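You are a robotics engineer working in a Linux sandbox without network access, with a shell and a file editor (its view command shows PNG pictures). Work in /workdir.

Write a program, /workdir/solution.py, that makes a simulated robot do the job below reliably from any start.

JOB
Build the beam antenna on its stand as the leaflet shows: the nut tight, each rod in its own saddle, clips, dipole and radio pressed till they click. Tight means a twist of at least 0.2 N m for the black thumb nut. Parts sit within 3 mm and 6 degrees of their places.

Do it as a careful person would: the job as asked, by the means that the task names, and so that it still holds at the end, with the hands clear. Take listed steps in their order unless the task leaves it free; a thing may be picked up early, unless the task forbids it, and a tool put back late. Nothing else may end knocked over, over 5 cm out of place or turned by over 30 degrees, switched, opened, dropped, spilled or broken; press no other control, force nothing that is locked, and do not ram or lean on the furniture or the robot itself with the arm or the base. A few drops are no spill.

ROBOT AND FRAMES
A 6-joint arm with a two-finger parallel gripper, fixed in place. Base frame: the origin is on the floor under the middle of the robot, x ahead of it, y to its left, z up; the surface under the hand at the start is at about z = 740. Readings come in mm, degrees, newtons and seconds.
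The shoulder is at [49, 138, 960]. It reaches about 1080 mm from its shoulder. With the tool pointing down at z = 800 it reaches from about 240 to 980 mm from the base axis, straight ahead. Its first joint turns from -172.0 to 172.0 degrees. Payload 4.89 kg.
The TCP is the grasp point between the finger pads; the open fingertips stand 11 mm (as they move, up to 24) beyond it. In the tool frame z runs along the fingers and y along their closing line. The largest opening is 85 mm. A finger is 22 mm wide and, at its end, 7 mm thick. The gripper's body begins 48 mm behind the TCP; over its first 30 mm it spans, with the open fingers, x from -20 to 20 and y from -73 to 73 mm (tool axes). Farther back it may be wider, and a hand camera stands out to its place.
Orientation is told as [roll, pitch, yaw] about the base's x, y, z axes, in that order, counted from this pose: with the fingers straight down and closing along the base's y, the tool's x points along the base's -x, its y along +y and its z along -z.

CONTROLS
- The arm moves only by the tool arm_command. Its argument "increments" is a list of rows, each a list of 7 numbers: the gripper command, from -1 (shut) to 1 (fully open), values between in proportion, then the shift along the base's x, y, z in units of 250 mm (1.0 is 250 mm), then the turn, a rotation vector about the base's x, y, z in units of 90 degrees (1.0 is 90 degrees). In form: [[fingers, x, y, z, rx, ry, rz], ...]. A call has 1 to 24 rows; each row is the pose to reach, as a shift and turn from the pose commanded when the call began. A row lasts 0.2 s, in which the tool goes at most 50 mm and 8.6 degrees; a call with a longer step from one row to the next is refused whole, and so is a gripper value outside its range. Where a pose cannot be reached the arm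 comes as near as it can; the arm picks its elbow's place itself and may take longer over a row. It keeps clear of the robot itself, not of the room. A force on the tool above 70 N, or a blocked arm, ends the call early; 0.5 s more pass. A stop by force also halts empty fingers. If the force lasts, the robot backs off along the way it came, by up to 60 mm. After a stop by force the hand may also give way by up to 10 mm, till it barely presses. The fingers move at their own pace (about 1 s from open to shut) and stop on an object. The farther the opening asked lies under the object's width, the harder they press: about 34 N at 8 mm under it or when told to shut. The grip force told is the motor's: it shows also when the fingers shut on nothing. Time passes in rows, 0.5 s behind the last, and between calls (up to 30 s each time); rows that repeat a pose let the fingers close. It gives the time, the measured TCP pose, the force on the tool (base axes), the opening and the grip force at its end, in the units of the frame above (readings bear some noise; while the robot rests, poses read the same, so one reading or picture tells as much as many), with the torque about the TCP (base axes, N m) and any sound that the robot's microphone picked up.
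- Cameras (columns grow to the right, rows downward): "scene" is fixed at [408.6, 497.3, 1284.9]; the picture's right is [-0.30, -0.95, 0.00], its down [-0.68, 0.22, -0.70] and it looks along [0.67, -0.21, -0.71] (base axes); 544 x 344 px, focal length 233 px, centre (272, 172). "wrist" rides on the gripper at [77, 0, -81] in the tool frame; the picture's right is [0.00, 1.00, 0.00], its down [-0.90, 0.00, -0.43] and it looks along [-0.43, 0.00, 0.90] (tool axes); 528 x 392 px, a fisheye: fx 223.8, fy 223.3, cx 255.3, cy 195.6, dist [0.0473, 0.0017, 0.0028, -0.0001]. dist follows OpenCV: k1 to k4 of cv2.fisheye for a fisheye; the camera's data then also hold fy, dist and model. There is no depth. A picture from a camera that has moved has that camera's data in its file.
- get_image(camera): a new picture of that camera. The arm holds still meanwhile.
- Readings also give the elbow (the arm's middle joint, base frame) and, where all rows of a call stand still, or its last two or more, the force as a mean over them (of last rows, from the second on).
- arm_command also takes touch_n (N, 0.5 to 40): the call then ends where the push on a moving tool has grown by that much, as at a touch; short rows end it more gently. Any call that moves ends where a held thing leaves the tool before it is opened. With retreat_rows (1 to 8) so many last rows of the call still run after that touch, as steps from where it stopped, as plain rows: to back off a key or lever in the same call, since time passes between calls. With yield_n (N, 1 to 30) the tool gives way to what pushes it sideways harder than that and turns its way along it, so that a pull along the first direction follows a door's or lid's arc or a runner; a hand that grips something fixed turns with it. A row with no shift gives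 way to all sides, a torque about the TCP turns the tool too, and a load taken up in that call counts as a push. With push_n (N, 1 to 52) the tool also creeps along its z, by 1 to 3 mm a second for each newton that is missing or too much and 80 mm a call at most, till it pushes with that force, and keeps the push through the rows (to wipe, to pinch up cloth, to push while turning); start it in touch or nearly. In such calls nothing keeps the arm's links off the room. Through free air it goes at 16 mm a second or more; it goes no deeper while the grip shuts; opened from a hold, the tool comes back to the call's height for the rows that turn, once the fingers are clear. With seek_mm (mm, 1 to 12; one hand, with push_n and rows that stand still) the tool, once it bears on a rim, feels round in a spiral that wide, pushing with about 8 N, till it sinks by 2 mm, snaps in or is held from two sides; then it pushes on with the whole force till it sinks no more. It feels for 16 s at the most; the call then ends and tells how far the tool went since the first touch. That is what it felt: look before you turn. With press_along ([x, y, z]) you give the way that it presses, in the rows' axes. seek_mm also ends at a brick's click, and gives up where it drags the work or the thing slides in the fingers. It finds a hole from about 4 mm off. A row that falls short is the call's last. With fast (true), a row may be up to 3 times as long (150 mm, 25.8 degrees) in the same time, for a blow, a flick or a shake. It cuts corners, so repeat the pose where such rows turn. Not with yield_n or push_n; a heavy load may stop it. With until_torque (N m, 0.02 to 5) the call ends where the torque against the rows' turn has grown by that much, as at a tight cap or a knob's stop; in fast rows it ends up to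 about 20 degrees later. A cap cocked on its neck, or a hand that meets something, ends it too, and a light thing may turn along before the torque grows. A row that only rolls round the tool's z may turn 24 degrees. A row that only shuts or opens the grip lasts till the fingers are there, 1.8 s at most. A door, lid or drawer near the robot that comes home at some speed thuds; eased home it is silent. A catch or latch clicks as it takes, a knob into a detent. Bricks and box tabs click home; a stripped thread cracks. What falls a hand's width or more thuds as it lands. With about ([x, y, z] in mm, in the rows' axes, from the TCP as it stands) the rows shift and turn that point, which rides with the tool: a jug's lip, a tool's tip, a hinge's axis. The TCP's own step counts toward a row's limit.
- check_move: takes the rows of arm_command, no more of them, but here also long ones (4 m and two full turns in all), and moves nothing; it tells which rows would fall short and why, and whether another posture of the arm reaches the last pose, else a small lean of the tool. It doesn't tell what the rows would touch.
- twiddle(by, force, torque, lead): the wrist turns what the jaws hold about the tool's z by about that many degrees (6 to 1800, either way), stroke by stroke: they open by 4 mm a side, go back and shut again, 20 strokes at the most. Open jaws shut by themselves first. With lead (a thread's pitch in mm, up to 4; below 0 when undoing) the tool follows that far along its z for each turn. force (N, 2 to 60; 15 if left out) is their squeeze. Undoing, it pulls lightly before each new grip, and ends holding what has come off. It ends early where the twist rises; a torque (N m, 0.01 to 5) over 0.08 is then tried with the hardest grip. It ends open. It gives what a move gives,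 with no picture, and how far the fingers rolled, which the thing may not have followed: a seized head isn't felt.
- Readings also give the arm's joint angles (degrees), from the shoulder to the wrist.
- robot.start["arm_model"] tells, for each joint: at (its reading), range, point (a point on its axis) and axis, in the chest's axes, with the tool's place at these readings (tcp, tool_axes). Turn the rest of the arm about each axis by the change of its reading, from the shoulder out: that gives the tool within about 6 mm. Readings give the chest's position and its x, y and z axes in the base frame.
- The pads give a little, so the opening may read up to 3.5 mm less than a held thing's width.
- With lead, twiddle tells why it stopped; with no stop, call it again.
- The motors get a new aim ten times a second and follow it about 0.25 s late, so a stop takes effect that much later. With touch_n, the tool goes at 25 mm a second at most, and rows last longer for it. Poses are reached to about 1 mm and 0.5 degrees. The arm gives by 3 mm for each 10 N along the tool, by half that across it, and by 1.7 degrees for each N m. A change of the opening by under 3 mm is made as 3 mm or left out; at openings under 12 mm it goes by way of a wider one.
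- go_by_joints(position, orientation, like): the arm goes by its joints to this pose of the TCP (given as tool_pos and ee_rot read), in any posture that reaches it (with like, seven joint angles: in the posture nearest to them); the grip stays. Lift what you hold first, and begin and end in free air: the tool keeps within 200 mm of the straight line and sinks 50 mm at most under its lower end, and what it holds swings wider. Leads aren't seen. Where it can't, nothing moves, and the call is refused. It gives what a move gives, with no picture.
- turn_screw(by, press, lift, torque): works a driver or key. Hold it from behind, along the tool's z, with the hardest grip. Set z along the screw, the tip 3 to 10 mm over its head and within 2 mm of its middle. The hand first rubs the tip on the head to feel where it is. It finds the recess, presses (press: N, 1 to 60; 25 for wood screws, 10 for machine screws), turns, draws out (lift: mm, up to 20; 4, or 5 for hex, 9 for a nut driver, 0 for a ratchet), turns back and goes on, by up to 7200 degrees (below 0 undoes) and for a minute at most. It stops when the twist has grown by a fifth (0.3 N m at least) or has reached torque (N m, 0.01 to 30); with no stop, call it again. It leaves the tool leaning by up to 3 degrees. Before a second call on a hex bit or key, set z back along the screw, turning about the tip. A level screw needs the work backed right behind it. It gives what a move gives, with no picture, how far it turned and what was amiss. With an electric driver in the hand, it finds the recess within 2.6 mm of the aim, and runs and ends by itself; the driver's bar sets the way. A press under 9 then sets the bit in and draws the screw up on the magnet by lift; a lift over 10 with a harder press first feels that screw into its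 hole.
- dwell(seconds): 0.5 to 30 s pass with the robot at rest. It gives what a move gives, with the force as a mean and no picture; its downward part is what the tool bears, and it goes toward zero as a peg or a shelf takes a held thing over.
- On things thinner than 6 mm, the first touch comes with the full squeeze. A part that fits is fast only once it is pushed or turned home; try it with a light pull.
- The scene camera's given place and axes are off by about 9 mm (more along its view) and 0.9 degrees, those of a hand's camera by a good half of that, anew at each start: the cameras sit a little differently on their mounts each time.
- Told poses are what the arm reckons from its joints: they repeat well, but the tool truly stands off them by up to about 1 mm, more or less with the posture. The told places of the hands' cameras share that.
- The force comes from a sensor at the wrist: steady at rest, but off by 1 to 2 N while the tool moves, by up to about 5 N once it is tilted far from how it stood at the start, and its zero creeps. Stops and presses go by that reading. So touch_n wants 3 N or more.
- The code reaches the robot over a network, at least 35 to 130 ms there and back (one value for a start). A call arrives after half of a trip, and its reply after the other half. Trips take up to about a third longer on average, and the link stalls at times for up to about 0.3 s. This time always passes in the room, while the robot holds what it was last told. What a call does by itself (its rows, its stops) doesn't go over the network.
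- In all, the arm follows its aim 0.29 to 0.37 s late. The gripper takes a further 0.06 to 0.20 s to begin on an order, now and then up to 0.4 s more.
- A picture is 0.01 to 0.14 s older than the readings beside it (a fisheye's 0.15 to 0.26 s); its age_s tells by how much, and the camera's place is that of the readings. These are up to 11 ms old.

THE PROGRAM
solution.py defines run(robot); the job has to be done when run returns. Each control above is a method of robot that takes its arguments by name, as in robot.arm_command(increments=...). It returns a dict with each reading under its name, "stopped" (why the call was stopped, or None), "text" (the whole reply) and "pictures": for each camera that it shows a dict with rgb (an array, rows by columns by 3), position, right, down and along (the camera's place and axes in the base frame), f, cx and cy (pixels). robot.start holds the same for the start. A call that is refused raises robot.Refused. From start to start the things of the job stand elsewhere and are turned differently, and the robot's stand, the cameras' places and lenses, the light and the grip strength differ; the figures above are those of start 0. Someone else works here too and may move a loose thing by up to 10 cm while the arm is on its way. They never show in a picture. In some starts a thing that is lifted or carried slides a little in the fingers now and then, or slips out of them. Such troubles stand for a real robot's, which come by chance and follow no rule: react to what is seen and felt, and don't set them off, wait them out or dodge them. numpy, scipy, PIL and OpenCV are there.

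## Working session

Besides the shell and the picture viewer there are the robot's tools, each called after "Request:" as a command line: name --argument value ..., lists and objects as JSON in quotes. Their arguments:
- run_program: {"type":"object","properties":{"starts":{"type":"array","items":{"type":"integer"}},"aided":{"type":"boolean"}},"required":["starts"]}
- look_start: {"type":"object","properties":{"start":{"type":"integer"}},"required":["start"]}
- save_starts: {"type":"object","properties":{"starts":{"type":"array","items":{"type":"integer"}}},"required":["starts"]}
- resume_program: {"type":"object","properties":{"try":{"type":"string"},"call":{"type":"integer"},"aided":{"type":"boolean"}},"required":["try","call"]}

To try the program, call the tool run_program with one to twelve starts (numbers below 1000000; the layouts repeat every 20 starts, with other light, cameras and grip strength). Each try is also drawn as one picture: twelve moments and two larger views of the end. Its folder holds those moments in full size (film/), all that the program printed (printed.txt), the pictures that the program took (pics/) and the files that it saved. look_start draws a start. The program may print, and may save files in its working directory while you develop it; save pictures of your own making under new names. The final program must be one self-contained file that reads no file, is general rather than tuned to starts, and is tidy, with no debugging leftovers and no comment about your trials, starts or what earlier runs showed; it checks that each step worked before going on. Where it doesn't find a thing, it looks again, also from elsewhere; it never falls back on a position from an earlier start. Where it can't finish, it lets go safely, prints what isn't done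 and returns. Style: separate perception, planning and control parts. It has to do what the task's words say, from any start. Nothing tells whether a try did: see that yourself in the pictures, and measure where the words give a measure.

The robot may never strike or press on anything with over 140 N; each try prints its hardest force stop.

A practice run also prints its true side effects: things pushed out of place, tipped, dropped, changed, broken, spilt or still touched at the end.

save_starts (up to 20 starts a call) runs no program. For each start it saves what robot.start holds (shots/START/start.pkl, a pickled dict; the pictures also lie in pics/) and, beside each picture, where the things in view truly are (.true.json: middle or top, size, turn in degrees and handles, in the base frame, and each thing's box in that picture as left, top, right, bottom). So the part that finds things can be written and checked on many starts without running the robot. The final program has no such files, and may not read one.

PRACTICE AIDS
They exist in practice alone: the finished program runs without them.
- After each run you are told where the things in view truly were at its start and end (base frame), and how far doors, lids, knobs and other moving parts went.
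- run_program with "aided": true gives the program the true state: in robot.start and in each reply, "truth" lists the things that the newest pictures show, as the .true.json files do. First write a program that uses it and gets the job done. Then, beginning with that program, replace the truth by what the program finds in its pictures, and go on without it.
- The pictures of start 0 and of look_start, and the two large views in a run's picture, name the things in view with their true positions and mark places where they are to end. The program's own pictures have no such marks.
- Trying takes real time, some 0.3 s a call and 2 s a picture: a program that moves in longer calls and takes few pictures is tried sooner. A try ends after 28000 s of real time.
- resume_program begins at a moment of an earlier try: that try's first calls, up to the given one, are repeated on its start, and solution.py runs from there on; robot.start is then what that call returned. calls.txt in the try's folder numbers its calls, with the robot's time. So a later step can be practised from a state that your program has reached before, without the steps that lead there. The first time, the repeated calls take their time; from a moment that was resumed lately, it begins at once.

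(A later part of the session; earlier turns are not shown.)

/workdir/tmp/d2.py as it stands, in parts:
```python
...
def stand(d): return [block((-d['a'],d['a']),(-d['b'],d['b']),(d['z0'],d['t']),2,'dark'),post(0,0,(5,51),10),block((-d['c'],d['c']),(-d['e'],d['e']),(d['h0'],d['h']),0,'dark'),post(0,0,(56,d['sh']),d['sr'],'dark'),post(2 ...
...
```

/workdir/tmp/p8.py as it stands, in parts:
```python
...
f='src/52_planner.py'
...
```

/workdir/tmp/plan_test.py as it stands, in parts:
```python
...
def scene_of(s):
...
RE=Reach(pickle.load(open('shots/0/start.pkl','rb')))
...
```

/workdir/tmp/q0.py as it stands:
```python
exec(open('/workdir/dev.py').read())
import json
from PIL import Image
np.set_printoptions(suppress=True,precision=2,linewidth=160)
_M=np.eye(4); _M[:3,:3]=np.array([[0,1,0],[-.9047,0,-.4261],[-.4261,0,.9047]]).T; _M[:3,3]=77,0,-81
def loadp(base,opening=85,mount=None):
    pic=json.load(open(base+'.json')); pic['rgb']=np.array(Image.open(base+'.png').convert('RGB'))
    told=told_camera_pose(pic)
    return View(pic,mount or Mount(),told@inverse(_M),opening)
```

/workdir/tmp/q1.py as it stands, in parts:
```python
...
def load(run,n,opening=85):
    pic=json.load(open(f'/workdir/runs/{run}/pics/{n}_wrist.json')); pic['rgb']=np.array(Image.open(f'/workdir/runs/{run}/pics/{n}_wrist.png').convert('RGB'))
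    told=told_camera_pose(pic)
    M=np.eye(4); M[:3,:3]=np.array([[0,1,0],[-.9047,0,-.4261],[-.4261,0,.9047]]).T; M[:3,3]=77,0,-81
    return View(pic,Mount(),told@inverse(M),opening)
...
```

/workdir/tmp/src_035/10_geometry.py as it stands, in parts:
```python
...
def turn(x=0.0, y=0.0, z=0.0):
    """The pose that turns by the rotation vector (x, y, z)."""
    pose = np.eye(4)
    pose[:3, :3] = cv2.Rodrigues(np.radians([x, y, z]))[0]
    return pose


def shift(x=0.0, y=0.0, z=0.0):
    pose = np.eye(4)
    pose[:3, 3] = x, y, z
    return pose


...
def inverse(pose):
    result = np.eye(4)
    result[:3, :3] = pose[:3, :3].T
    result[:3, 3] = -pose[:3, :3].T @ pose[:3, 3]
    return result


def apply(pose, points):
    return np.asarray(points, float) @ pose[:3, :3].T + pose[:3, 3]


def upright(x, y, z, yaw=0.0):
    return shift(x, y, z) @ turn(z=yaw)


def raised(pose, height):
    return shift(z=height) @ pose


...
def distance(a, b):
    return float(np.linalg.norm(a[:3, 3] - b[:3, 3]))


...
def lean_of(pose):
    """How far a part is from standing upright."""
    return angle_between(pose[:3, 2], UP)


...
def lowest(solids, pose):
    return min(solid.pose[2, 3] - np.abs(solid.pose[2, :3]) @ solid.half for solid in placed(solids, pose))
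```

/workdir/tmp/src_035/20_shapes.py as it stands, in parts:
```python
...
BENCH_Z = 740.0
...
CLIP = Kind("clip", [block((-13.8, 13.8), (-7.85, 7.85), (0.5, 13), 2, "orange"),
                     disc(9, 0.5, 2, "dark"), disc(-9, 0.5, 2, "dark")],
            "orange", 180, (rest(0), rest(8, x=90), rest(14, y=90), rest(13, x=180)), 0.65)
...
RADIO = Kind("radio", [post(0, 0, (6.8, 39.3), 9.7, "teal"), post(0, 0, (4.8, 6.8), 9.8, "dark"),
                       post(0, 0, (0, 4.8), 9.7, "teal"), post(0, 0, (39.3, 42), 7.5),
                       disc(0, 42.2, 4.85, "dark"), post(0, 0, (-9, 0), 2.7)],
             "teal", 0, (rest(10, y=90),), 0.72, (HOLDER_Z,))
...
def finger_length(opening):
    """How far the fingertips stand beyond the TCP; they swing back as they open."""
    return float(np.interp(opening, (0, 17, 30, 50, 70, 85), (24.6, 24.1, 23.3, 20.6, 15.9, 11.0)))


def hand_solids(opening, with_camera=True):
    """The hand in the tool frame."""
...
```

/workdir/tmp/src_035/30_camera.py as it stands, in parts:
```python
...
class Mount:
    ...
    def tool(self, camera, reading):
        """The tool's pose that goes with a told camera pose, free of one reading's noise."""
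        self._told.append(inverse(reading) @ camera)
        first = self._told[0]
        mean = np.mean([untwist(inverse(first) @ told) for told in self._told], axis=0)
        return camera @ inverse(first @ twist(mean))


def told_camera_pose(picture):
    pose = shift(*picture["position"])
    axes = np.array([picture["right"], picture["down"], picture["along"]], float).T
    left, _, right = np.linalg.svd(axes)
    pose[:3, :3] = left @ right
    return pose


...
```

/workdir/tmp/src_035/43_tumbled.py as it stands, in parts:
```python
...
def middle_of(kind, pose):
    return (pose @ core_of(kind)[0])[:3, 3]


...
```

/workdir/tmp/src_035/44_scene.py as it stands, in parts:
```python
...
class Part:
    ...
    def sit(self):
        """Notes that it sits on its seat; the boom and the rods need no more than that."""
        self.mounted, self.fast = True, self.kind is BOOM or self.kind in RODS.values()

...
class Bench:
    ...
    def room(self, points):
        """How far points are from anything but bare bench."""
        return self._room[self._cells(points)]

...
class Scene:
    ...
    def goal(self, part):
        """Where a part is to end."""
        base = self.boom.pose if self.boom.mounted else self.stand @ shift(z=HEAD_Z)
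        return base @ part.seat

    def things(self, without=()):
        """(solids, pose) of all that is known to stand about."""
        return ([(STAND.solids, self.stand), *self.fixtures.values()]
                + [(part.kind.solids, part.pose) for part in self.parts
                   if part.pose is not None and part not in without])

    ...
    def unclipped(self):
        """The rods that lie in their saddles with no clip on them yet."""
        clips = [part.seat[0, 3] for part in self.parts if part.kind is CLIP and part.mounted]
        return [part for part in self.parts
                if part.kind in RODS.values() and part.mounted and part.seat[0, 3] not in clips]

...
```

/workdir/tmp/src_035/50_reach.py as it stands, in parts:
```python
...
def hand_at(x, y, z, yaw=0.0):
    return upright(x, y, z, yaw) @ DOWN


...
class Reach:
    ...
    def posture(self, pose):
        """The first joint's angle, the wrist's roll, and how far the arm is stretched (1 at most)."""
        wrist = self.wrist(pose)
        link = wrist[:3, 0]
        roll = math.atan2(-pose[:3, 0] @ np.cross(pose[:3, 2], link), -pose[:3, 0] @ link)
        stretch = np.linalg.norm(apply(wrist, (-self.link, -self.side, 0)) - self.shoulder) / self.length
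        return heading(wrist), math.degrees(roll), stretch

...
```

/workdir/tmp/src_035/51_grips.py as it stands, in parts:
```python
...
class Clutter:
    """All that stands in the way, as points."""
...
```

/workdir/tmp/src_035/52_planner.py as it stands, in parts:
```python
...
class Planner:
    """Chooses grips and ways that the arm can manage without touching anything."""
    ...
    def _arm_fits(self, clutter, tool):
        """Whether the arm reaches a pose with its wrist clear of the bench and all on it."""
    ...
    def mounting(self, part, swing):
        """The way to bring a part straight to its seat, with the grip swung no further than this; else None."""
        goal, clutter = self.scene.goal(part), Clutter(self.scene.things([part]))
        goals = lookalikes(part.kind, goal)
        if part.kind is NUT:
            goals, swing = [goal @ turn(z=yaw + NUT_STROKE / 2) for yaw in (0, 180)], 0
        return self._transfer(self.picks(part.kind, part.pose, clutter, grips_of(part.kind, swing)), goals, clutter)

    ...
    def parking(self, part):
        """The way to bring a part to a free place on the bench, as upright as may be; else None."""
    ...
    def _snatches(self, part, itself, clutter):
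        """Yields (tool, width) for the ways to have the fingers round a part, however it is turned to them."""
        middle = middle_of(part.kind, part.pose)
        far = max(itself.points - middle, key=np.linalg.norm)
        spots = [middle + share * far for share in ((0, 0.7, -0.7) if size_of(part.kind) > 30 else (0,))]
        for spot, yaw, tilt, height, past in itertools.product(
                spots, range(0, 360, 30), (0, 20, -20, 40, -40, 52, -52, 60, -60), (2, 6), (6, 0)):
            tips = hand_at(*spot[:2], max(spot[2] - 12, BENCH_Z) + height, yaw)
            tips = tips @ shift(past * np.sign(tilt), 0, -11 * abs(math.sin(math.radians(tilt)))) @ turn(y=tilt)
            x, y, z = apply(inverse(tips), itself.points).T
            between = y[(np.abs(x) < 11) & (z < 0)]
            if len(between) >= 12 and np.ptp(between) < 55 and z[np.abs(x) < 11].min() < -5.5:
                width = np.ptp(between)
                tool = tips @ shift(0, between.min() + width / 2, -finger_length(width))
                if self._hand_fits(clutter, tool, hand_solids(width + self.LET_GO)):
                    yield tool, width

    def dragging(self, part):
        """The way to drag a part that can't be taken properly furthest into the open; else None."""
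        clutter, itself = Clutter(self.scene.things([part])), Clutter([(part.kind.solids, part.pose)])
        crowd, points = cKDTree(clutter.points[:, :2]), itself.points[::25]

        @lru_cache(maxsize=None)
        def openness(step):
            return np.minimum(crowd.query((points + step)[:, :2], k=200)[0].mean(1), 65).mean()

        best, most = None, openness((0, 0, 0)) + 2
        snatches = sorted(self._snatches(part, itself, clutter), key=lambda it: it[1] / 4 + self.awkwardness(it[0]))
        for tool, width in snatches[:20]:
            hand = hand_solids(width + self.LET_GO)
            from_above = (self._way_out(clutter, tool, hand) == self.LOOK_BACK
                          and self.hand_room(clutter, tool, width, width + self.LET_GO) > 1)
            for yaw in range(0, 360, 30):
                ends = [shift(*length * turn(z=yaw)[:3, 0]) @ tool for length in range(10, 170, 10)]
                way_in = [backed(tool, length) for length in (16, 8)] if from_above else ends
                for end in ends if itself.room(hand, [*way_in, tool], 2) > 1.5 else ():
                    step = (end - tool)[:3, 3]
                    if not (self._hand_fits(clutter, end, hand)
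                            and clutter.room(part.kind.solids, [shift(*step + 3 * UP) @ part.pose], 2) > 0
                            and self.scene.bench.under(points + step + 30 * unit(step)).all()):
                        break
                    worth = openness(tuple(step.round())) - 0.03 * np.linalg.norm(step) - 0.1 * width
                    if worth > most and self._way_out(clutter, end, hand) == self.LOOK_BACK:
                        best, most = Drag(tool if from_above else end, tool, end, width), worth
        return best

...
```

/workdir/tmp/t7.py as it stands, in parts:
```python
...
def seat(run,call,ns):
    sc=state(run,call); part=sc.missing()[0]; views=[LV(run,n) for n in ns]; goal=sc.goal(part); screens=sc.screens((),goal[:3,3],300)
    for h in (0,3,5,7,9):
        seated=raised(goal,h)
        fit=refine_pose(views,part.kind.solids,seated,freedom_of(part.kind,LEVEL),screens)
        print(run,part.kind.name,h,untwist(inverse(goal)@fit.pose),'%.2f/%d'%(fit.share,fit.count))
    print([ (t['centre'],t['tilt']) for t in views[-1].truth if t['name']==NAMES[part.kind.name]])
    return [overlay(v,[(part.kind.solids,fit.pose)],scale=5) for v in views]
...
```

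```bash
cd /workdir && python3 -c "
from PIL import Image, ImageDraw
import json
ns=['316','318','320','324','326','329','331','335']
o=Image.new('RGB',(4*400,2*300))
for i,n in enumerate(ns):
    m=Image.open(f'runs/035_start1048/pics/{n}_wrist.png').convert('RGB').crop((110,40,410,265)).resize((400,300),Image.BICUBIC).point(lambda v:255*(v/255)**.7)
    ImageDraw.Draw(m).text((4,4),n,fill='yellow')
    o.paste(m,((i%4)*400,(i//4)*300))
o.save('tmp/a.png')"; python3 - <<'E'
exec(open('/workdir/tmp/q0.py').read())
d='/workdir/runs/035_start1048'
fs=sorted(glob.glob(d+'/pics/*_wrist.json'))
T=[told_camera_pose(json.load(open(f)))@inverse(_M) for f in fs]
print(' '.join(f"{f[-14:-11]}:{','.join(str(int(x)) for x in t[:3,3])}" for f,t in list(zip(fs,T))[38:51]))
E
sed -n '/def hunt/,/^$/p;/def _spy/,/^$/p' /workdir/src/62_survey.py | head -60
```

```text
257:542,135,818 262:644,342,861 268:644,343,886 271:667,240,832 276:643,288,862 282:643,289,888 285:480,138,821 291:618,589,867 299:619,589,898 303:496,603,819 311:569,533,942 313:569,343,942 316:610,446,892
    def hunt(self, part):
        """Seeks a part that may lie in any way: from above by its colour, then from close by its shape."""
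        scene, stains, tried = self.scene, [], [np.full(3, np.inf)]
        seat = scene.goal(part)[:3, 3]
        if part.lost_at is None:
            part.lost_at = scene.stand[:2, 3]
        elif np.linalg.norm(seat[:2] - part.lost_at) < 40 and self._look_close(part, seat):
            return
        for spot in self._viewpoints([part]):
            stains.append(Stain(self.look_from(*spot, OVERVIEW_Z), part.kind, scene.things()))
            suspects = scene.suspects(stains, part) if len(stains) >= 3 else ()
            fresh = (point for point in suspects if np.linalg.norm(tried - point, axis=1).min() > 40)
            for point in itertools.islice(fresh, 1):
                tried.append(point)
                if self._look_close(part, point):
                    return
```

View /workdir/tmp/a.png

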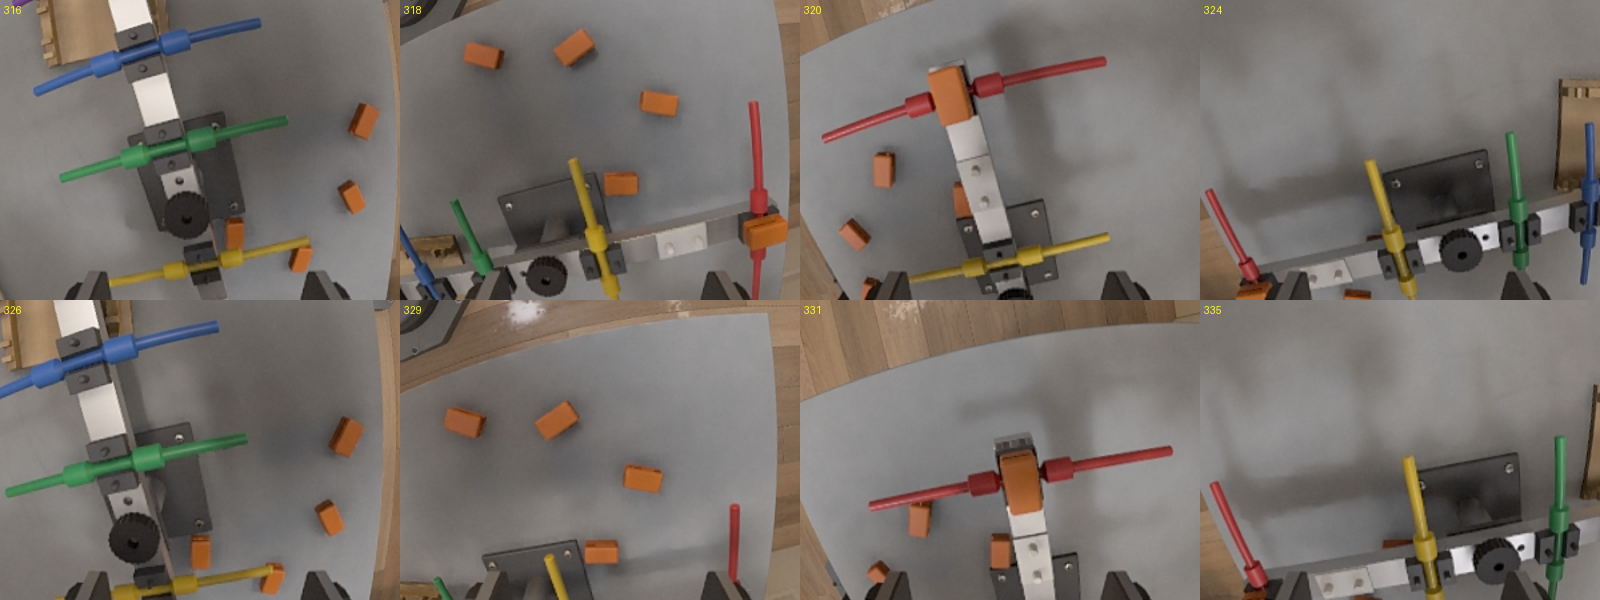

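```bash
cd /workdir && cat tmp/plan_test.py | head -60; echo ------; sed -n '1,84p' src/52_planner.py; sed -n '1,22p' src/44_scene.py; sed -n '/^class Scene/,/def suspects/p' src/44_scene.py
```

```text
exec(open('/workdir/dev.py').read())
import time
LAY=pickle.load(open('tmp/lay.pkl','rb'))
def scene_of(s):
    L=LAY[s]; sc=Scene(); x,y=L['stand'][:2,3]; sc.stand=upright(round((x-20)/50)*50+20,round((y-40)/50)*50+40,740,-90)
    T=list(L['things'])
    for p in sc.parts:
        t=[t for t in T if t['name']==NAMES[p.kind.name]][0]; T.remove(t)
        p.pose=upright(*t['centre'][:2],740,t['yaw'])@shift(z=p.kind.heights[0])
    sc._note_fixtures(); ov=[]
    for k in (0,1):
        a,r=pickle.load(open(f'runs/00{5 if s<10 else 6}_start{s}/sv{k}.pkl','rb')); ov.append(View(r['pictures']['wrist'],Mount(),tp(a),85))
    sc.bench=Bench(sc.stand[:2,3]); sc.bench.add(ov,sc.things())
    return sc
RE=Reach(pickle.load(open('shots/0/start.pkl','rb')))
def tl(w): return '' if H(w.goal@w.grip)[4]<1 else 't%.0f'%H(w.goal@w.grip)[4]
if __name__=='__main__':
  for s in map(int,sys.argv[1:]):
    t0=time.time(); sc=scene_of(s); out=[]; pl=Planner(RE,sc)
    for p in pl.shut_in():
        w=pl.parking(p)
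        out.append(f'P:{p.kind.name[:4]}{tl(w)}>{distance(p.pose,w.goal):.0f}' if w else 'NOSPOT'); p.pose=w.goal if w else p.pose
    for p in sc.parts:
        w=pl.mounting(p,0) or pl.mounting(p,15)
        out.append(p.kind.name[:2]+('!!' if not w else tl(w)+('*' if w.pinch.cost else '')+('' if w.back==50 else 'B')))
        if p.kind in (CLIP,DIPOLE,RADIO) and pl.pushing(p,JOINTS[p.kind].snap_top) is None: out.append('NOPUSH')
        p.pose=sc.goal(p); p.mounted=True
    print(s,*out,'%.0fs'%(time.time()-t0),flush=True)
------

# ----------------------------------------------------------------------------
# Planning: picks, paths and parking places.
# ----------------------------------------------------------------------------

NUT_STROKE = 76.0            # longer strokes would sweep the fingers into the saddles


@dataclass
class Transfer:
    """How a part goes from where it lies to a goal."""
    pinch: Pinch
    grip: np.ndarray         # the tool in the part's frame
    source: np.ndarray       # the part's pose, or one of its lookalikes
    opening: float           # the fingers' opening as they come in
    back: float              # the hand comes in along its axis from so far back
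    cost: float
    goal: np.ndarray = None


@dataclass
class Drag:
    """How the hand drags a part along the bench."""
    landing: np.ndarray      # here the open hand comes down,
    start: np.ndarray        # here it shuts,
    end: np.ndarray          # and here it lets go
    width: float


def backed(tool, length):
    return tool @ shift(z=-length)


class Planner:
    """Chooses grips and ways that the arm can manage without touching anything."""

    LOOK_BACK = 50.0         # the hand looks at a part from so far behind its grip
    LET_GO = 7.0             # it opens by so much to let go
    SLANT = 64.0             # and slants by so much at most

    def __init__(self, reach, scene):
        self.reach, self.scene = reach, scene
        self.shunned = []    # the tool's poses at which a grip has failed

    def _arm_fits(self, clutter, tool):
        """Whether the arm reaches a pose with its wrist clear of the bench and all on it."""
        if slant(tool) > self.SLANT or not self.reach.allows(tool):
            return False
        if slant(tool) < 20:
            return True
        wrist, solids = self.reach.wrist(tool), self.reach.wrist_solids()
        leans_out = tool[:2, 2] @ unit(tool[:2, 3]) < -0.3
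        return (lowest(solids, wrist) > BENCH_Z + 25 and clutter.room(solids, [wrist]) > 10
                and (not leans_out or self.scene.bench.open_at(placed(hand_solids(0), tool) + placed(solids, wrist))))

    def hand_room(self, clutter, tool, width, opening):
        """The least gap round the hand as it comes in along its axis and shuts."""
        way = [backed(tool, length) for length in (0, 12, 25, self.LOOK_BACK)]
        if not (self._arm_fits(clutter, tool) and self._arm_fits(clutter, way[-1])
                and min(lowest(hand_solids(gap), tool) for gap in (width, opening)) > BENCH_Z + 1.0):
            return -1.0
        room = clutter.room(hand_solids(opening), way)
        return min(room, clutter.room(hand_solids(width), [tool])) if room > 0 else room

    def awkwardness(self, tool):
        """Favours an upright hand, and a wrist near its middle, which keeps the camera on the robot's side."""
        return (self.reach.posture(tool)[1] / 90) ** 2 + slant(tool) / 8

    def _way_out(self, clutter, tool, solids):
        """How far the hand must draw back with these solids till the way up is clear; None if it never is."""
        for back in (self.LOOK_BACK, 80.0, 110.0, 140.0):
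            door = backed(tool, back)
            way = [backed(tool, length) for length in np.arange(25, back, 15)]
            if not self._arm_fits(clutter, door) or clutter.room(solids, way) < 2:
                return None
            if clutter.room(solids, [raised(door, height) for height in range(0, 100, 15)]) >= 4:
                return back
        return None

    def picks(self, kind, pose, clutter, grips, least=2.0):
        """Yields the ways to take a part that lies at a pose, as transfers without a goal."""
        for source, (pinch, grip) in itertools.product(lookalikes(kind, pose), grips):
            tool = source @ grip
            for spare in (16.0, 9.0):
# ----------------------------------------------------------------------------
# Perception: what is known about the bench.
# ----------------------------------------------------------------------------

@dataclass(eq=False)
class Part:
    kind: Kind
    seat: np.ndarray         # its place on the boom
    pose: np.ndarray = None  # None while its place isn't known
    mounted: bool = False    # it sits on its seat,
    fast: bool = False       # and is pressed or screwed home
    tumbled: bool = False    # it may have come to lie in any way
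    lost_at: np.ndarray = None

    def sit(self):
        """Notes that it sits on its seat; the boom and the rods need no more than that."""
        self.mounted, self.fast = True, self.kind is BOOM or self.kind in RODS.values()

    def lose(self, last_pose, tumbled=True):
        self.pose, self.mounted, self.fast = None, False, False
        self.lost_at, self.tumbled = last_pose[:2, 3], tumbled

class Scene:
    """The stand, the parts and what else stands on the bench."""

    def __init__(self):
        self.stand = None
        self.parts = [Part(kind, seat) for kind, seat in SEATS]
        self.boom = self.parts[0]
        self.fixtures = {}
        self.mirages = []        # (kind, pose) of things that were seen, but weren't there
        self.bench = None

    def goal(self, part):
        """Where a part is to end."""
        base = self.boom.pose if self.boom.mounted else self.stand @ shift(z=HEAD_Z)
        return base @ part.seat

    def things(self, without=()):
        """(solids, pose) of all that is known to stand about."""
        return ([(STAND.solids, self.stand), *self.fixtures.values()]
                + [(part.kind.solids, part.pose) for part in self.parts
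                   if part.pose is not None and part not in without])

    def screens(self, without, point, radius=120.0):
        """The solids round a point that may hide a part there."""
        solids = [solid for shape, pose in self.things(without) for solid in placed(shape, pose)]
        return [solid for solid in solids if solid.gap(point) < radius]

    def missing(self):
        return [part for part in self.parts if part.pose is None]

    def _vacant(self, kind, pose):
        """Whether no known thing, and nothing mistaken before, takes up this place."""
        core = apply(pose, kind.solids[0].pose[:3, 3])
        taken = [(STAND.solids, self.stand)] + [(p.kind.solids, p.pose) for p in self.parts if p.pose is not None]
        return (all(solid.gap(core) > 5 for shape, at in taken for solid in placed(shape, at))
                and all(other is not kind or distance(pose, at) > 10 for other, at in self.mirages))

    def mislaid(self):
        """The parts whose places aren't known, but which should stand upright."""
        return [part for part in self.missing() if not part.tumbled]

    def unclipped(self):
        """The rods that lie in their saddles with no clip on them yet."""
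        clips = [part.seat[0, 3] for part in self.parts if part.kind is CLIP and part.mounted]
        return [part for part in self.parts
                if part.kind in RODS.values() and part.mounted and part.seat[0, 3] not in clips]

    def suspects(self, stains, part):
```

```bash
cd /workdir && cat > tmp/q6.py <<'E'
__name__='x'
exec(open('/workdir/tmp/plan_test.py').read())
seed=int(sys.argv[1]); N=int(sys.argv[2]); rng=np.random.default_rng(seed)
def solve(pl,part):
    log=''
    for _ in range(5):
        way=pl.mounting(part,0) or pl.mounting(part,60 if part.kind is RADIO else 15)
        if way: return True,log+'M'
        w=pl.parking(part)
        if w: return True,log+'P'
        if pl.mounting(part,60): return True,log+'m'
        d=pl.dragging(part)
        if not d: return False,log+'!'
        part.pose=shift(*(d.end-d.start)[:3,3])@part.pose; log+='D'
    return False,log
cache={}
for i in range(N):
    s=int(rng.integers(20)); k=int(rng.integers(5)); sc=scene_of(s); pl=Planner(RE,sc)
    for p in sc.parts[:7+k]: p.pose=sc.goal(p); p.sit(); p.fast=True
    part=sc.parts[7+k]
    # other loose parts are taken as out of the way
    for p in sc.parts[8+k:]:
        if abs(p.pose[0,3]-sc.stand[0,3])<110 and abs(p.pose[1,3]-sc.stand[1,3])<200: p.pose=None
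    while True:
        dx,dy=rng.uniform(-80,40),part.seat[0,3]*-1+rng.normal(0,30)
        r=CLIP.rests[rng.choice(4,p=[.5,.25,0,.25])]
        pose=upright(sc.stand[0,3]+dx,sc.stand[1,3]+dy,740,rng.uniform(0,360))@r
        cl=Clutter(sc.things([part]))
        if cl.room(CLIP.solids,[pose])>0.5: break
        if abs(dx)<28 and abs(dy)<32 and np.hypot(dx,dy)>26 and cl.room(CLIP.solids,[raised(pose,6.5)])>.3: pose=raised(pose,6); break
    part.pose=pose; t0=time.time(); ok,log=solve(pl,part); res=''
    if not ok:
        rods=sorted(sc.unclipped(),key=lambda r:distance(r.pose,part.pose))
        for n,rod in enumerate(rods[:3]):
            rod.pose=None; rod.mounted=False
            ok2,l2=solve(pl,part); res+=f' -{rod.kind.name[:3]}:{l2}'
            if ok2: res+=' SAVED'; break
        else: res+=' LOST'
    print(s,'k',k,'%.0f %.0f'%(dx,dy),'lean%.0f'%lean_of(pose),log,res,'%.0fs'%(time.time()-t0),flush=True)
E
(OMP_NUM_THREADS=1 timeout 560 python3 tmp/q6.py 1 80 > tmp/o1.txt 2>&1 &) ; OMP_NUM_THREADS=1 timeout 560 python3 tmp/q6.py 2 80 > tmp/o2.txt 2>&1; sleep 3; cat tmp/o1.txt tmp/o2.txt | wc -l; cat tmp/o1.txt tmp/o2.txt | grep '!\|Error'
```

```text
160
9 k 2 -29 -58 lean0 !  -gre:! -blu:DM SAVED 5s
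9 k 4 -1 -127 lean180 !  -pur:! LOST 2s
15 k 1 3 66 lean0 !  -yel:DM SAVED 3s
12 k 1 -4 60 lean0 !  -yel:! -gre:! -blu:! LOST 5s
17 k 1 12 66 lean0 !  -yel:! -gre:! -blu:! LOST 6s
1 k 2 -0 -73 lean90 !  -blu:! -gre:! -pur:DP SAVED 4s
0 k 1 -8 30 lean90 !  -yel:DP SAVED 3s
11 k 1 -21 65 lean0 !  -yel:DM SAVED 3s
14 k 3 -36 -91 lean0 !  -blu:! -pur:DM SAVED 4s
9 k 1 6 30 lean0 !  -yel:! -gre:! -blu:! LOST 3s
10 k 3 -7 -77 lean0 !  -blu:! -pur:! LOST 3s
7 k 2 19 -23 lean0 !  -gre:! -blu:! -pur:! LOST 5s
18 k 1 -14 60 lean0 !  -yel:DDM SAVED 7s
16 k 0 17 110 lean0 !  -red:! -yel:! -gre:! LOST 3s
9 k 3 -20 -84 lean180 !  -blu:! -pur:! LOST 2s
2 k 4 18 -133 lean90 !  -pur:DP SAVED 3s
19 k 0 36 134 lean180 !  -red:DP SAVED 2s
6 k 4 17 -119 lean0 !  -pur:! LOST 2s
14 k 1 5 62 lean0 !  -yel:! -gre:! -blu:! LOST 3s
3 k 2 -38 -90 lean0 !  -blu:! -gre:DM SAVED 5s
10 k 0 6 116 lean0 !  -red:DM SAVED 2s
18 k 1 12 88 lean90 !  -yel:! -gre:! -blu:! LOST 3s
6 k 1 27 59 lean0 !  -yel:! -gre:! -blu:! LOST 3s
11 k 1 -16 117 lean180 !  -yel:! -gre:! -blu:! LOST 4s
2 k 2 13 -67 lean180 !  -gre:! -blu:! -pur:! LOST 4s
0 k 3 1 -91 lean0 !  -blu:! -pur:! LOST 4s
9 k 1 -31 90 lean0 !  -yel:DM SAVED 2s
13 k 2 -30 -90 lean0 !  -blu:! -gre:DM SAVED 4s
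0 k 3 -20 -66 lean0 !  -blu:! -pur:! LOST 4s
16 k 1 7 30 lean0 !  -yel:! -gre:! -blu:! LOST 6s
4 k 3 27 -84 lean0 !  -blu:! -pur:P SAVED 5s
4 k 2 26 -10 lean180 !  -gre:! -blu:P SAVED 4s
9 k 2 27 12 lean180 !  -gre:! -blu:! -pur:! LOST 4s
10 k 0 4 107 lean180 !  -red:! -yel:DP SAVED 4s
8 k 1 37 111 lean180 !  -yel:P SAVED 3s
1 k 0 20 118 lean0 !  -red:DDDM SAVED 6s
12 k 3 -6 -98 lean180 !  -blu:! -pur:! LOST 4s
2 k 3 -13 -84 lean0 !  -blu:! -pur:! LOST 5s
0 k 1 29 67 lean0 !  -yel:DM SAVED 3s
19 k 2 0 -31 lean180 !  -gre:! -blu:! -pur:! LOST 4s
15 k 2 36 -60 lean180 !  -gre:! -blu:DP SAVED 4s
11 k 0 29 122 lean0 !  -red:M SAVED 1s
3 k 2 18 -89 lean180 !  -blu:! -gre:! -pur:DP SAVED 5s
12 k 1 -3 73 lean90 !  -yel:! -gre:! -blu:! LOST 3s
14 k 2 35 -48 lean90 !  -gre:! -blu:DDDP SAVED 6s
3 k 0 20 123 lean0 !  -red:P SAVED 2s
3 k 2 27 -76 lean0 !  -blu:! -gre:! -pur:DM SAVED 7s
16 k 4 36 -81 lean0 !  -pur:! LOST 2s
4 k 2 33 -89 lean0 !  -blu:! -gre:! -pur:DM SAVED 5s
6 k 1 27 62 lean180 !  -yel:! -gre:! -blu:! LOST 3s
2 k 2 -27 -19 lean0 !  -gre:! -blu:DM SAVED 3s
0 k 1 30 87 lean90 !  -yel:D! -gre:! -blu:! LOST 6s
0 k 1 -26 80 lean90 !  -yel:DP SAVED 2s
13 k 2 12 -30 lean180 !  -gre:! -blu:! -pur:! LOST 4s
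9 k 1 16 22 lean180 !  -yel:! -gre:! -blu:! LOST 3s
14 k 1 3 73 lean0 !  -yel:DM SAVED 2s
14 k 1 17 69 lean90 !  -yel:DP SAVED 1s
15 k 3 26 -114 lean0 !  -blu:! -pur:DM SAVED 5s
2 k 3 -5 -92 lean0 !  -blu:! -pur:! LOST 4s
4 k 0 19 106 lean0 !  -red:! -yel:DM SAVED 3s
15 k 4 19 -58 lean0 !  -pur:! LOST 2s
1 k 1 26 132 lean180 !  -yel:! -gre:! -blu:! LOST 3s
2 k 4 -18 -125 lean90 !  -pur:DP SAVED 2s
9 k 3 -15 -130 lean180 !  -pur:! -blu:! LOST 2s
18 k 2 -30 -56 lean180 !  -gre:! -blu:! -pur:! LOST 4s
3 k 3 -17 -117 lean90 !  -blu:! -pur:DP SAVED 3s
10 k 3 36 -61 lean0 !  -blu:! -pur:! LOST 3s
13 k 3 17 -91 lean180 !  -blu:! -pur:! LOST 3s
5 k 4 3 -112 lean90 !  -pur:DP SAVED 3s
8 k 1 32 63 lean0 !  -yel:DM SAVED 2s
```

```bash
cd /workdir && sed -n '/^def finger_length/,$p' src/20_shapes.py; sed -n '/^class Reach/,/def line/p' src/50_reach.py; sed -n '/^class Clutter/,/^def grips_of/p' src/51_grips.py; cat tmp/planner_rake.py | sed -n '/def rak/,/def route/p' | head -60
```

```text
def finger_length(opening):
    """How far the fingertips stand beyond the TCP; they swing back as they open."""
    return float(np.interp(opening, (0, 17, 30, 50, 70, 85), (24.6, 24.1, 23.3, 20.6, 15.9, 11.0)))


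def hand_solids(opening, with_camera=True):
    """The hand in the tool frame."""
    tip, inner = finger_length(opening), opening / 2
    solids = [block((-20, 20), (-73, 73), (-78, -48)), post(0, 0, (-260, -72), 41)]
    for side in (1, -1):
        solids += [block((-11, 11), (side * inner, side * (inner + 7)), (tip - 38, tip)),
                   block((-8, 8), (side * (inner + 7), side * (inner + 15)), (tip - 38, tip - 4)),
                   block((-19, 19), (side * (inner + 3), side * (inner + 20)), (-48, tip - 36)),
                   block((-15, 15), (side * (inner + 15), side * min(inner + 42, 73)), (-48, tip - 41))]
    if with_camera:
        solids += [block((40, 100), (-25, 25), (-125, -68)), block((-64, -35), (-25, 25), (-140, -78))]
    return solids


class Reach:
    """The limits that the arm's length and its wrist set to the hand."""

    def __init__(self, start):
        model = start["arm_model"]
        points = np.array(model["point"]) + start["chest position"]
        across = np.array(model["axis"][1])
        flat = points - np.outer((points - points[0]) @ across, across)
        self.shoulder = points[0]
        self.side = (points[6] - points[0]) @ across
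        self.length = np.linalg.norm(flat[3] - flat[1]) + np.linalg.norm(flat[4] - flat[3])
        self.link = abs((points[6] - points[5]) @ unit(model["axis"][5]))
        self.hand = abs((np.array(model["tcp"]) + start["chest position"] - points[5]) @ unit(model["axis"][6]))
        self.roll_limit = model["range"][6][1]

    def wrist(self, pose):
        """The wrist's frame for a tool pose: x along its link, y along the arm's level axes."""
        middle = pose[:3, 3] - self.hand * pose[:3, 2]
        x, y, _ = middle - self.shoulder
        swing = math.atan2(y, x) - math.asin(min(self.side / math.hypot(x, y), 1.0))
        across = np.array([-math.sin(swing), math.cos(swing), 0.0])
        link = unit(np.cross(pose[:3, 2], across))
        frame = shift(*middle)
        frame[:3, :3] = np.c_[link, across, np.cross(link, across)]
        return frame

    def wrist_solids(self):
        return [block((-self.link - 50, 50), (-self.side - 55, 50), (-50, 50))]

    def posture(self, pose):
        """The first joint's angle, the wrist's roll, and how far the arm is stretched (1 at most)."""
        wrist = self.wrist(pose)
        link = wrist[:3, 0]
        roll = math.atan2(-pose[:3, 0] @ np.cross(pose[:3, 2], link), -pose[:3, 0] @ link)
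        stretch = np.linalg.norm(apply(wrist, (-self.link, -self.side, 0)) - self.shoulder) / self.length
        return heading(wrist), math.degrees(roll), stretch

    def allows(self, pose):
        _, roll, stretch = self.posture(pose)
        return abs(roll) < self.roll_limit - 12 and 0.35 < stretch < 0.992

    def within(self, pose, stretch=0.996):
        """A pose, drawn towards the robot as far as the arm's length asks."""
        while self.posture(pose)[2] > stretch:
            pose = shift(*-2 * unit(self.wrist(pose)[:2, 3])) @ pose
        return pose

    def line(self, start, end, step, turn_step):
class Clutter:
    """All that stands in the way, as points."""

    def __init__(self, things):
        self.points = points_of(things)
        self._columns = np.ascontiguousarray(self.points.T)

    def room(self, solids, poses, enough=12.0):
        """The least gap that solids leave to the clutter at these poses, up to `enough`."""
        middles = np.array([solid.pose[:3, 3] for solid in solids])
        spans = np.array([np.abs(solid.pose[:3, :3]) @ solid.half for solid in solids])
        lows, highs, least = middles - spans, middles + spans, enough
        for pose in poses:
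            local = boxed(pose[:3, :3].T @ (self._columns - pose[:3, 3:]), lows.min(0) - least, highs.max(0) + least)
            for solid, low, high in zip(solids, lows, highs) if local.size else ():
                close = boxed(local, low - least, high + least)
                if close.size:
                    least = min(least, solid.gap(close.T).min())
                if least < 0:
                    return least
        return least


@lru_cache(maxsize=None)
def grips_of(kind, swing, makeshift=False):
    def raking(self, part):
        """The stroke of the shut fingers that pushes a part furthest into the open; else None."""
        clutter, hand = Clutter(self.scene.things([part])), hand_solids(0.0)
        crowd, points = cKDTree(clutter.points[:, :2]), points_of([(part.kind.solids, part.pose)])[::25]

        def openness(step):
            return np.minimum(crowd.query((points + step)[:, :2], k=200)[0].mean(1), 65).mean()

        best, most = None, openness(0.0) + 2
        for start, direction, back in self._rake_starts(part, clutter):
            for step in np.arange(10, 130, 10)[:, None] * direction:
                end = shift(*step) @ start
                if not (self._arm_fits(clutter, end) and clutter.room(hand, [end]) > 1
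                        and clutter.room(part.kind.solids, [shift(*step) @ part.pose]) > -1
                        and self.scene.bench.under(points + step + 40 * direction).all()):
                    break
                worth = openness(step) - 0.03 * np.linalg.norm(step) - 0.2 * self.awkwardness(start)
                if worth > most:
                    best, most = Stroke(start, end, back), worth
        return best

    def route(self, start, end, solids, clutter):
```

```bash
cd /workdir && cat > tmp/q7.py <<'E'
__name__='x'
exec(open('/workdir/tmp/plan_test.py').read())
def solve(pl,part):
    log=''
    for _ in range(6):
        way=pl.mounting(part,0) or pl.mounting(part,60 if part.kind is RADIO else 15)
        if way: return True,log+'M'
        if pl.parking(part): return True,log+'P'
        if pl.mounting(part,60): return True,log+'m'
        d=pl.dragging(part)
        if not d: return False,log+'!'
        part.pose=shift(*(d.end-d.start)[:3,3])@part.pose; log+='D'
    return False,log
def case(i):
    rng=np.random.default_rng(1000+i)
    s=int(rng.integers(20)); k=int(rng.choice([0,1,2,3,4,6])); sc=scene_of(s); pl=Planner(RE,sc)
    for p in sc.parts[:7+k]: p.pose=sc.goal(p); p.sit(); p.fast=True
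    part=sc.parts[7+k]
    for p in sc.parts[8+k:]:
        if abs(p.pose[0,3]-sc.stand[0,3])<110 and abs(p.pose[1,3]-sc.stand[1,3])<200: p.pose=None
    cl=Clutter(sc.things([part]))
    while True:
        dx,dy=rng.uniform(-60,30) if k<5 else rng.uniform(-40,70),part.seat[0,3]*-1+rng.normal(0,30)
        r=CLIP.rests[rng.choice(4,p=[.5,.25,0,.25])] if k<5 else RADIO.rests[0]
        pose=upright(sc.stand[0,3]+dx,sc.stand[1,3]+dy,740,rng.uniform(0,360))@r
        if cl.room(part.kind.solids,[pose])>0.5: break
        if abs(dx)<28 and abs(dy)<32 and np.hypot(dx,dy)>26 and cl.room(part.kind.solids,[raised(pose,6.5)])>.3: pose=raised(pose,6); break
    part.pose=pose
    return sc,pl,part,f'{i} L{s} k{k} %.0f %.0f lean%.0f'%(dx,dy,lean_of(pose))
E
cat > tmp/q8.py <<'E'
exec(open('/workdir/tmp/q7.py').read())
if len(sys.argv)>3: exec(open(sys.argv[3]).read())
ids=range(120) if sys.argv[2]=='all' else [int(l.split()[0]) for l in open(sys.argv[2]) if '!' in l]
for i in list(ids)[int(sys.argv[1])::2]:
    sc,pl,part,name=case(i); t0=time.time(); ok,log=solve(pl,part)
    print(name,log,'%.0fs'%(time.time()-t0),flush=True)
E
cat > tmp/two.sh <<'E'
#!/bin/bash
# two.sh out script args...
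o=$1; s=$2; shift 2; cd /workdir
OMP_NUM_THREADS=1 timeout 570 python3 $s 0 "$@" > tmp/o1.txt 2>&1 &
OMP_NUM_THREADS=1 timeout 570 python3 $s 1 "$@" > tmp/o2.txt 2>&1; wait
cat tmp/o1.txt tmp/o2.txt | sort -n > $o; echo "cases $(wc -l < $o) failing $(grep -c '!' $o)"
E
chmod +x tmp/two.sh; tmp/two.sh tmp/base.txt tmp/q8.py all; grep '!' tmp/base.txt | sort -k4,4n | awk '{printf "%s:%s(%s,%s) ",$1,$3,$4,$5}'; echo; grep -c k6 tmp/base.txt
```

```text
cases 120 failing 74
1:k3(-59,-129) 104:k0(-59,159) 84:k6(-34,90) 59:k2(-31,-70) 2:k2(-28,-2) 42:k2(-27,-74) 35:k1(-26,56) 98:k3(-26,-106) 109:k2(-25,-75) 11:k1(-24,26) 86:k6(-24,76) 16:k1(-20,71) 18:k3(-19,-63) 6:k2(-18,-64) 65:k6(-18,150) 73:k1(-18,63) 57:k2(-16,-82) 19:k1(-14,23) 14:k2(-13,-28) 49:k1(-13,75) 61:k3(-11,-71) 99:k0(-11,111) 112:k3(-10,-93) 94:k4(-10,-111) 27:k0(-9,118) 45:k6(-7,108) 118:k2(-6,-29) 13:k4(-6,-110) 26:k1(-6,65) 53:k6(-6,74) 97:k2(-4,-66) 115:k1(-1,107) 74:k6(-1,155) 48:k4(0,-112) 66:k2(-0,-27) 83:k2(1,-67) 72:k3(2,-102) 41:k6(4,92) 52:k1(4,70) 3:k1(5,85) 117:k3(6,-128) 37:k1(8,32) 12:k1(10,88) 40:k4(10,-97) 110:k2(11,-28) 25:k4(11,-112) 101:k6(12,124) 36:k1(12,63) 39:k6(13,92) 7:k0(13,154) 8:k1(13,108) 44:k0(17,138) 87:k2(17,-105) 0:k3(18,-66) 111:k6(19,105) 33:k4(19,-120) 71:k1(19,72) 15:k2(20,-25) 23:k2(22,-30) 50:k2(22,-66) 5:k0(24,133) 81:k2(24,-83) 95:k2(24,17) 116:k6(25,102) 32:k6(26,123) 70:k1(28,67) 85:k6(30,88) 56:k6(42,105) 29:k6(51,113) 80:k6(54,77) 96:k6(58,186) 69:k6(61,86) 79:k6(63,61) 67:k6(65,97) 
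27
```

```bash
cd /workdir && sed -n '/^class Bench/,/^class Scene/p' src/44_scene.py; cat > tmp/vA.py <<'E'
import inspect
src=open('/workdir/src/52_planner.py').read()
src=src.replace("range(0, 360, 30), (0, 20, -20, 40, -40, 52, -52, 60, -60), (2, 6), (6, 0)","range(0, 360, 15), (0, 20, -20, 40, -40, 52, -52, 57, -57, 61, -61), (2, 5), (6, 0, -4, -8)").replace("< -5.5","< -4.5").replace("snatches[:20]","snatches[:30]")
exec(src)
E
tmp/two.sh tmp/A.txt tmp/q8.py tmp/base.txt tmp/vA.py; grep '!' tmp/A.txt | sort -k4,4n | awk '{printf "%s:%s(%s,%s)%s ",$1,$3,$4,$5,$7}'; echo; awk '{s+=$8} END {print s/NR}' tmp/A.txt
```

```text
class Bench:
    """A map of where the bench has been seen bare."""

    CELL = 4.0
    RADIUS = 700.0

    def __init__(self, middle):
        self.corner = middle - self.RADIUS
        self.bare, self.used = np.zeros((2, *[1 + int(2 * self.RADIUS / self.CELL)] * 2), bool)
        self._room = self._open = self._bounds = None

    def add(self, overviews, things):
        votes = np.array([Plan(view, self.corner + self.RADIUS, self.RADIUS, self.CELL).bare() for view in overviews])
        self.bare |= np.nansum(votes, axis=0) > 0.6 * np.maximum(np.isfinite(votes).sum(0), 1)
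        self.used[self._cells(points_of(things))] = True
        patches = ndimage.label(ndimage.binary_opening(self.bare, iterations=3))[0]
        bench = patches == np.argmax(np.bincount(patches.ravel())[1:]) + 1
        self._room = ndimage.distance_transform_edt(bench) * self.CELL
        spread = ndimage.distance_transform_edt(~bench & ~self.used) * self.CELL < 80
        self._open = ndimage.distance_transform_edt(spread) * self.CELL >= 80
        self._bounds = self.area().min(0) + 20, self.area().max(0) - 20

    def _cells(self, points):
        cells = np.clip(np.rint((points[..., :2] - self.corner) / self.CELL).astype(int), 0, len(self.bare) - 1)
        return cells[..., 1], cells[..., 0]

    def room(self, points):
        """How far points are from anything but bare bench."""
        return self._room[self._cells(points)]

    def spots(self):
        """Places with bare bench all round them."""
        return self.corner + 4 * self.CELL * np.argwhere(self._room[::4, ::4] > 35)[:, ::-1]

    def area(self):
        """Places all over the bench."""
        return self.corner + self.CELL * np.argwhere(self._open)[:, ::-1]

    def under(self, points):
        """Which points have the bench under them, with no more than small things on it."""
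        return self._open[self._cells(points)]

    def open_at(self, solids):
        """Whether solids keep clear of big things that stand on the bench and lean back, like the leaflet."""
        points = np.vstack([solid.skin(40) for solid in solids])
        feet = points[:, :2] - np.outer(points[:, 2] - BENCH_Z, (0.36, 0))
        return self.under(np.clip(feet, *self._bounds)).all()


class Scene:
cases 74 failing 63
104:k0(-59,159)DD! 84:k6(-34,90)! 2:k2(-28,-2)! 42:k2(-27,-74)! 11:k1(-24,26)! 86:k6(-24,76)! 16:k1(-20,71)! 18:k3(-19,-63)! 6:k2(-18,-64)! 65:k6(-18,150)D! 73:k1(-18,63)! 57:k2(-16,-82)! 19:k1(-14,23)! 14:k2(-13,-28)! 49:k1(-13,75)! 61:k3(-11,-71)! 99:k0(-11,111)! 112:k3(-10,-93)! 94:k4(-10,-111)! 45:k6(-7,108)! 118:k2(-6,-29)! 13:k4(-6,-110)! 26:k1(-6,65)! 53:k6(-6,74)! 97:k2(-4,-66)! 115:k1(-1,107)! 74:k6(-1,155)! 48:k4(0,-112)! 66:k2(-0,-27)! 83:k2(1,-67)! 72:k3(2,-102)! 41:k6(4,92)! 52:k1(4,70)! 3:k1(5,85)! 37:k1(8,32)! 12:k1(10,88)! 40:k4(10,-97)! 110:k2(11,-28)! 25:k4(11,-112)! 101:k6(12,124)! 36:k1(12,63)! 39:k6(13,92)! 8:k1(13,108)! 0:k3(18,-66)! 111:k6(19,105)! 33:k4(19,-120)! 71:k1(19,72)! 15:k2(20,-25)! 23:k2(22,-30)! 50:k2(22,-66)! 5:k0(24,133)! 81:k2(24,-83)! 95:k2(24,17)! 32:k6(26,123)! 70:k1(28,67)! 85:k6(30,88)! 56:k6(42,105)! 29:k6(51,113)! 80:k6(54,77)! 96:k6(58,186)! 69:k6(61,86)! 79:k6(63,61)! 67:k6(65,97)! 
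3.37838
```

```bash
cd /workdir && cat > tmp/q9.py <<'E'
exec(open('/workdir/tmp/q7.py').read())
print('limit',RE.roll_limit,'hand',RE.hand,'link',RE.link,'side',RE.side)
for i in map(int,sys.argv[1:]):
    sc,pl,part,name=case(i); print(name,sc.stand[:2,3])
    clutter, itself = Clutter(sc.things([part])), Clutter([(part.kind.solids, part.pose)])
    middle=middle_of(part.kind,part.pose); rows=[]
    for yaw,tilt,past in itertools.product(range(0,360,15),(45,52,57,61,-20,-30),(0,-4,-8,-12)):
        tips = hand_at(*middle[:2], BENCH_Z+2, yaw)
        tips = tips @ shift(past * np.sign(tilt), 0, -11 * abs(math.sin(math.radians(tilt)))) @ turn(y=tilt)
        x, y, z = apply(inverse(tips), itself.points).T
        between = y[(np.abs(x) < 11) & (z < 0)]
        if len(between)<12: continue
        width=np.ptp(between); tool = tips @ shift(0, between.min() + width / 2, -finger_length(width))
        hs=hand_solids(width+7); rooms=[clutter.room([s],[tool],5) for s in hs]
        rows.append((min(rooms),yaw,tilt,past,round(z[np.abs(x)<11].min(),1),int(np.argmin(rooms)),'low %.0f'%(lowest(hs,tool)-740),'roll %.0f'%RE.posture(tool)[1],pl._arm_fits(clutter,tool),'dir',tool[:2,2].round(2)))
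    rows=[r for r in rows if r[4]<-4 and int(r[6][4:])>0]
    for r in sorted(rows,key=lambda r:-r[0])[:5]: print('  %.1f'%r[0],*r[1:])
E
python3 tmp/q9.py 42 16 6 86 94 26
```

```text
limit 175.0 hand 242.01585490770356 link 100.01664058767916 side 133.94996
42 L15 k2 -27 -74 lean90 [670. 340.]
  5.0 180 57 -8 -4.7 0 low 2 roll -170 False dir [ 0.84 -0.  ]
  5.0 180 61 -8 -4.4 0 low 2 roll -171 False dir [ 0.87 -0.  ]
  5.0 195 61 -4 -9.7 0 low 2 roll 178 False dir [0.84 0.23]
  5.0 195 61 -8 -6.2 0 low 2 roll 177 False dir [0.84 0.23]
  4.8 180 52 -8 -5.2 0 low 2 roll -169 False dir [ 0.79 -0.  ]
16 L12 k1 -20 71 lean90 [670. 340.]
  5.0 180 61 -8 -7.5 0 low 2 roll -161 False dir [ 0.87 -0.  ]
  5.0 195 61 -8 -6.8 0 low 2 roll -173 False dir [0.84 0.23]
  4.8 210 61 -8 -5.2 0 low 2 roll 176 False dir [0.76 0.44]
  4.7 195 61 -4 -10.3 0 low 2 roll -173 False dir [0.84 0.23]
  3.3 180 61 -4 -11.0 0 low 2 roll -161 False dir [ 0.87 -0.  ]
6 L10 k2 -18 -64 lean0 [770. 340.]
  0.7 195 57 -8 -5.9 6 low 2 roll 177 False dir [0.81 0.22]
  0.7 195 61 -8 -5.8 6 low 2 roll 178 False dir [0.84 0.23]
  0.7 195 52 -8 -6.1 6 low 2 roll 177 False dir [0.76 0.2 ]
  -1.0 180 45 -12 -4.4 6 low 2 roll -169 False dir [ 0.71 -0.  ]
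  -1.2 195 57 -4 -9.3 6 low 2 roll 177 False dir [0.81 0.22]
86 L14 k6 -24 76 lean90 [720. 440.]
  1.9 210 61 -12 -10.9 3 low 2 roll 180 False dir [0.76 0.44]
  1.8 195 61 -12 -13.7 3 low 2 roll -170 False dir [0.84 0.23]
  1.1 195 61 -8 -17.2 0 low 2 roll -170 False dir [0.84 0.23]
  1.1 180 61 -12 -14.7 0 low 2 roll -158 False dir [ 0.87 -0.  ]
  0.4 210 61 -8 -14.4 0 low 2 roll 180 False dir [0.76 0.44]
94 L14 k4 -10 -111 lean180 [720. 440.]
  -2.1 180 52 -8 -6.1 0 low 2 roll -165 False dir [ 0.79 -0.  ]
  -2.4 195 57 0 -13.3 4 low 2 roll -179 False dir [0.81 0.22]
  -2.4 180 57 0 -12.7 4 low 2 roll -167 False dir [ 0.84 -0.  ]
  -2.7 210 61 0 -13.4 2 low 2 roll 170 False dir [0.76 0.44]
  -2.7 165 61 0 -12.8 4 low 2 roll -155 False dir [ 0.84 -0.23]
26 L12 k1 -6 65 lean0 [670. 340.]
  -0.7 0 61 -8 -6.8 0 low 2 roll 9 False dir [-0.87  0.  ]
  -1.1 195 61 0 -13.2 2 low 2 roll -174 False dir [0.84 0.23]
  -1.6 180 61 0 -13.8 2 low 2 roll -162 False dir [ 0.87 -0.  ]
  -1.6 195 61 -8 -6.2 2 low 2 roll -174 False dir [0.84 0.23]
  -1.6 210 61 -4 -9.5 2 low 2 roll 175 False dir [0.76 0.44]
```

```bash
cd /workdir && cat > tmp/vB.py <<'E'
src=open('/workdir/src/52_planner.py').read()
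src=src.replace("range(0, 360, 30), (0, 20, -20, 40, -40, 52, -52, 60, -60), (2, 6), (6, 0)","range(0, 360, 10), (0, 20, -20, 40, -40, 52, -52, 60, -60), (2, 5), (6, 0, -4, -8, -12)").replace("< -5.5","< -4.5").replace("snatches[:20]","snatches[:30]")
exec(src)
RE.roll_limit+=9
E
tmp/two.sh tmp/B.txt tmp/q8.py tmp/base.txt tmp/vB.py; grep '!' tmp/B.txt | sort -k4,4n | awk '{printf "%s:%s(%s,%s)%s ",$1,$3,$4,$5,$7}'; echo; awk '{s+=$8} END {print s/NR}' tmp/B.txt; sed -n '/def line/,/^def heading/p' src/50_reach.py
```

```text
cases 74 failing 57
104:k0(-59,159)DD! 84:k6(-34,90)! 11:k1(-24,26)! 86:k6(-24,76)! 16:k1(-20,71)! 6:k2(-18,-64)! 65:k6(-18,150)D! 73:k1(-18,63)! 19:k1(-14,23)! 14:k2(-13,-28)! 49:k1(-13,75)! 61:k3(-11,-71)! 99:k0(-11,111)! 112:k3(-10,-93)! 94:k4(-10,-111)! 27:k0(-9,118)! 118:k2(-6,-29)! 13:k4(-6,-110)! 26:k1(-6,65)! 53:k6(-6,74)! 97:k2(-4,-66)! 115:k1(-1,107)! 48:k4(0,-112)! 66:k2(-0,-27)! 83:k2(1,-67)! 72:k3(2,-102)! 41:k6(4,92)! 52:k1(4,70)! 3:k1(5,85)! 37:k1(8,32)! 12:k1(10,88)! 40:k4(10,-97)! 110:k2(11,-28)! 25:k4(11,-112)! 101:k6(12,124)! 36:k1(12,63)! 39:k6(13,92)! 8:k1(13,108)! 0:k3(18,-66)! 111:k6(19,105)! 33:k4(19,-120)! 71:k1(19,72)! 15:k2(20,-25)! 23:k2(22,-30)! 50:k2(22,-66)! 5:k0(24,133)! 81:k2(24,-83)! 95:k2(24,17)! 32:k6(26,123)! 70:k1(28,67)! 85:k6(30,88)! 56:k6(42,105)! 29:k6(51,113)! 80:k6(54,77)! 96:k6(58,186)! 69:k6(61,86)! 79:k6(63,61)! 
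4.82432
    def line(self, start, end, step, turn_step):
        """Poses after start, in a line as straight as the reach allows; the hand turns the way that the wrist can."""
        (swing, roll, _), (end_swing, end_roll, _) = self.posture(start), self.posture(end)
        guess = (end_swing - end_roll) - (swing - roll)
        spin = guess + wrap(heading(end) - heading(start) - guess)
        lean = untwist(inverse(start) @ turn(z=-spin) @ end)[3:]
        count = math.ceil(max(distance(start, end) / step, math.hypot(spin, *lean) / turn_step, 1))
        poses = []
        for share in np.arange(1, count + 1) / count:
            pose = turn(z=share * spin) @ start @ turn(*share * lean)
            pose[:3, 3] = start[:3, 3] + share * (end - start)[:3, 3]
            poses.append(self.within(pose))
        if max(map(distance, [start, *poses], poses)) > 48:
            return self.line(start, end, 0.8 * step, 0.8 * turn_step)
        return poses


def heading(tool):
```

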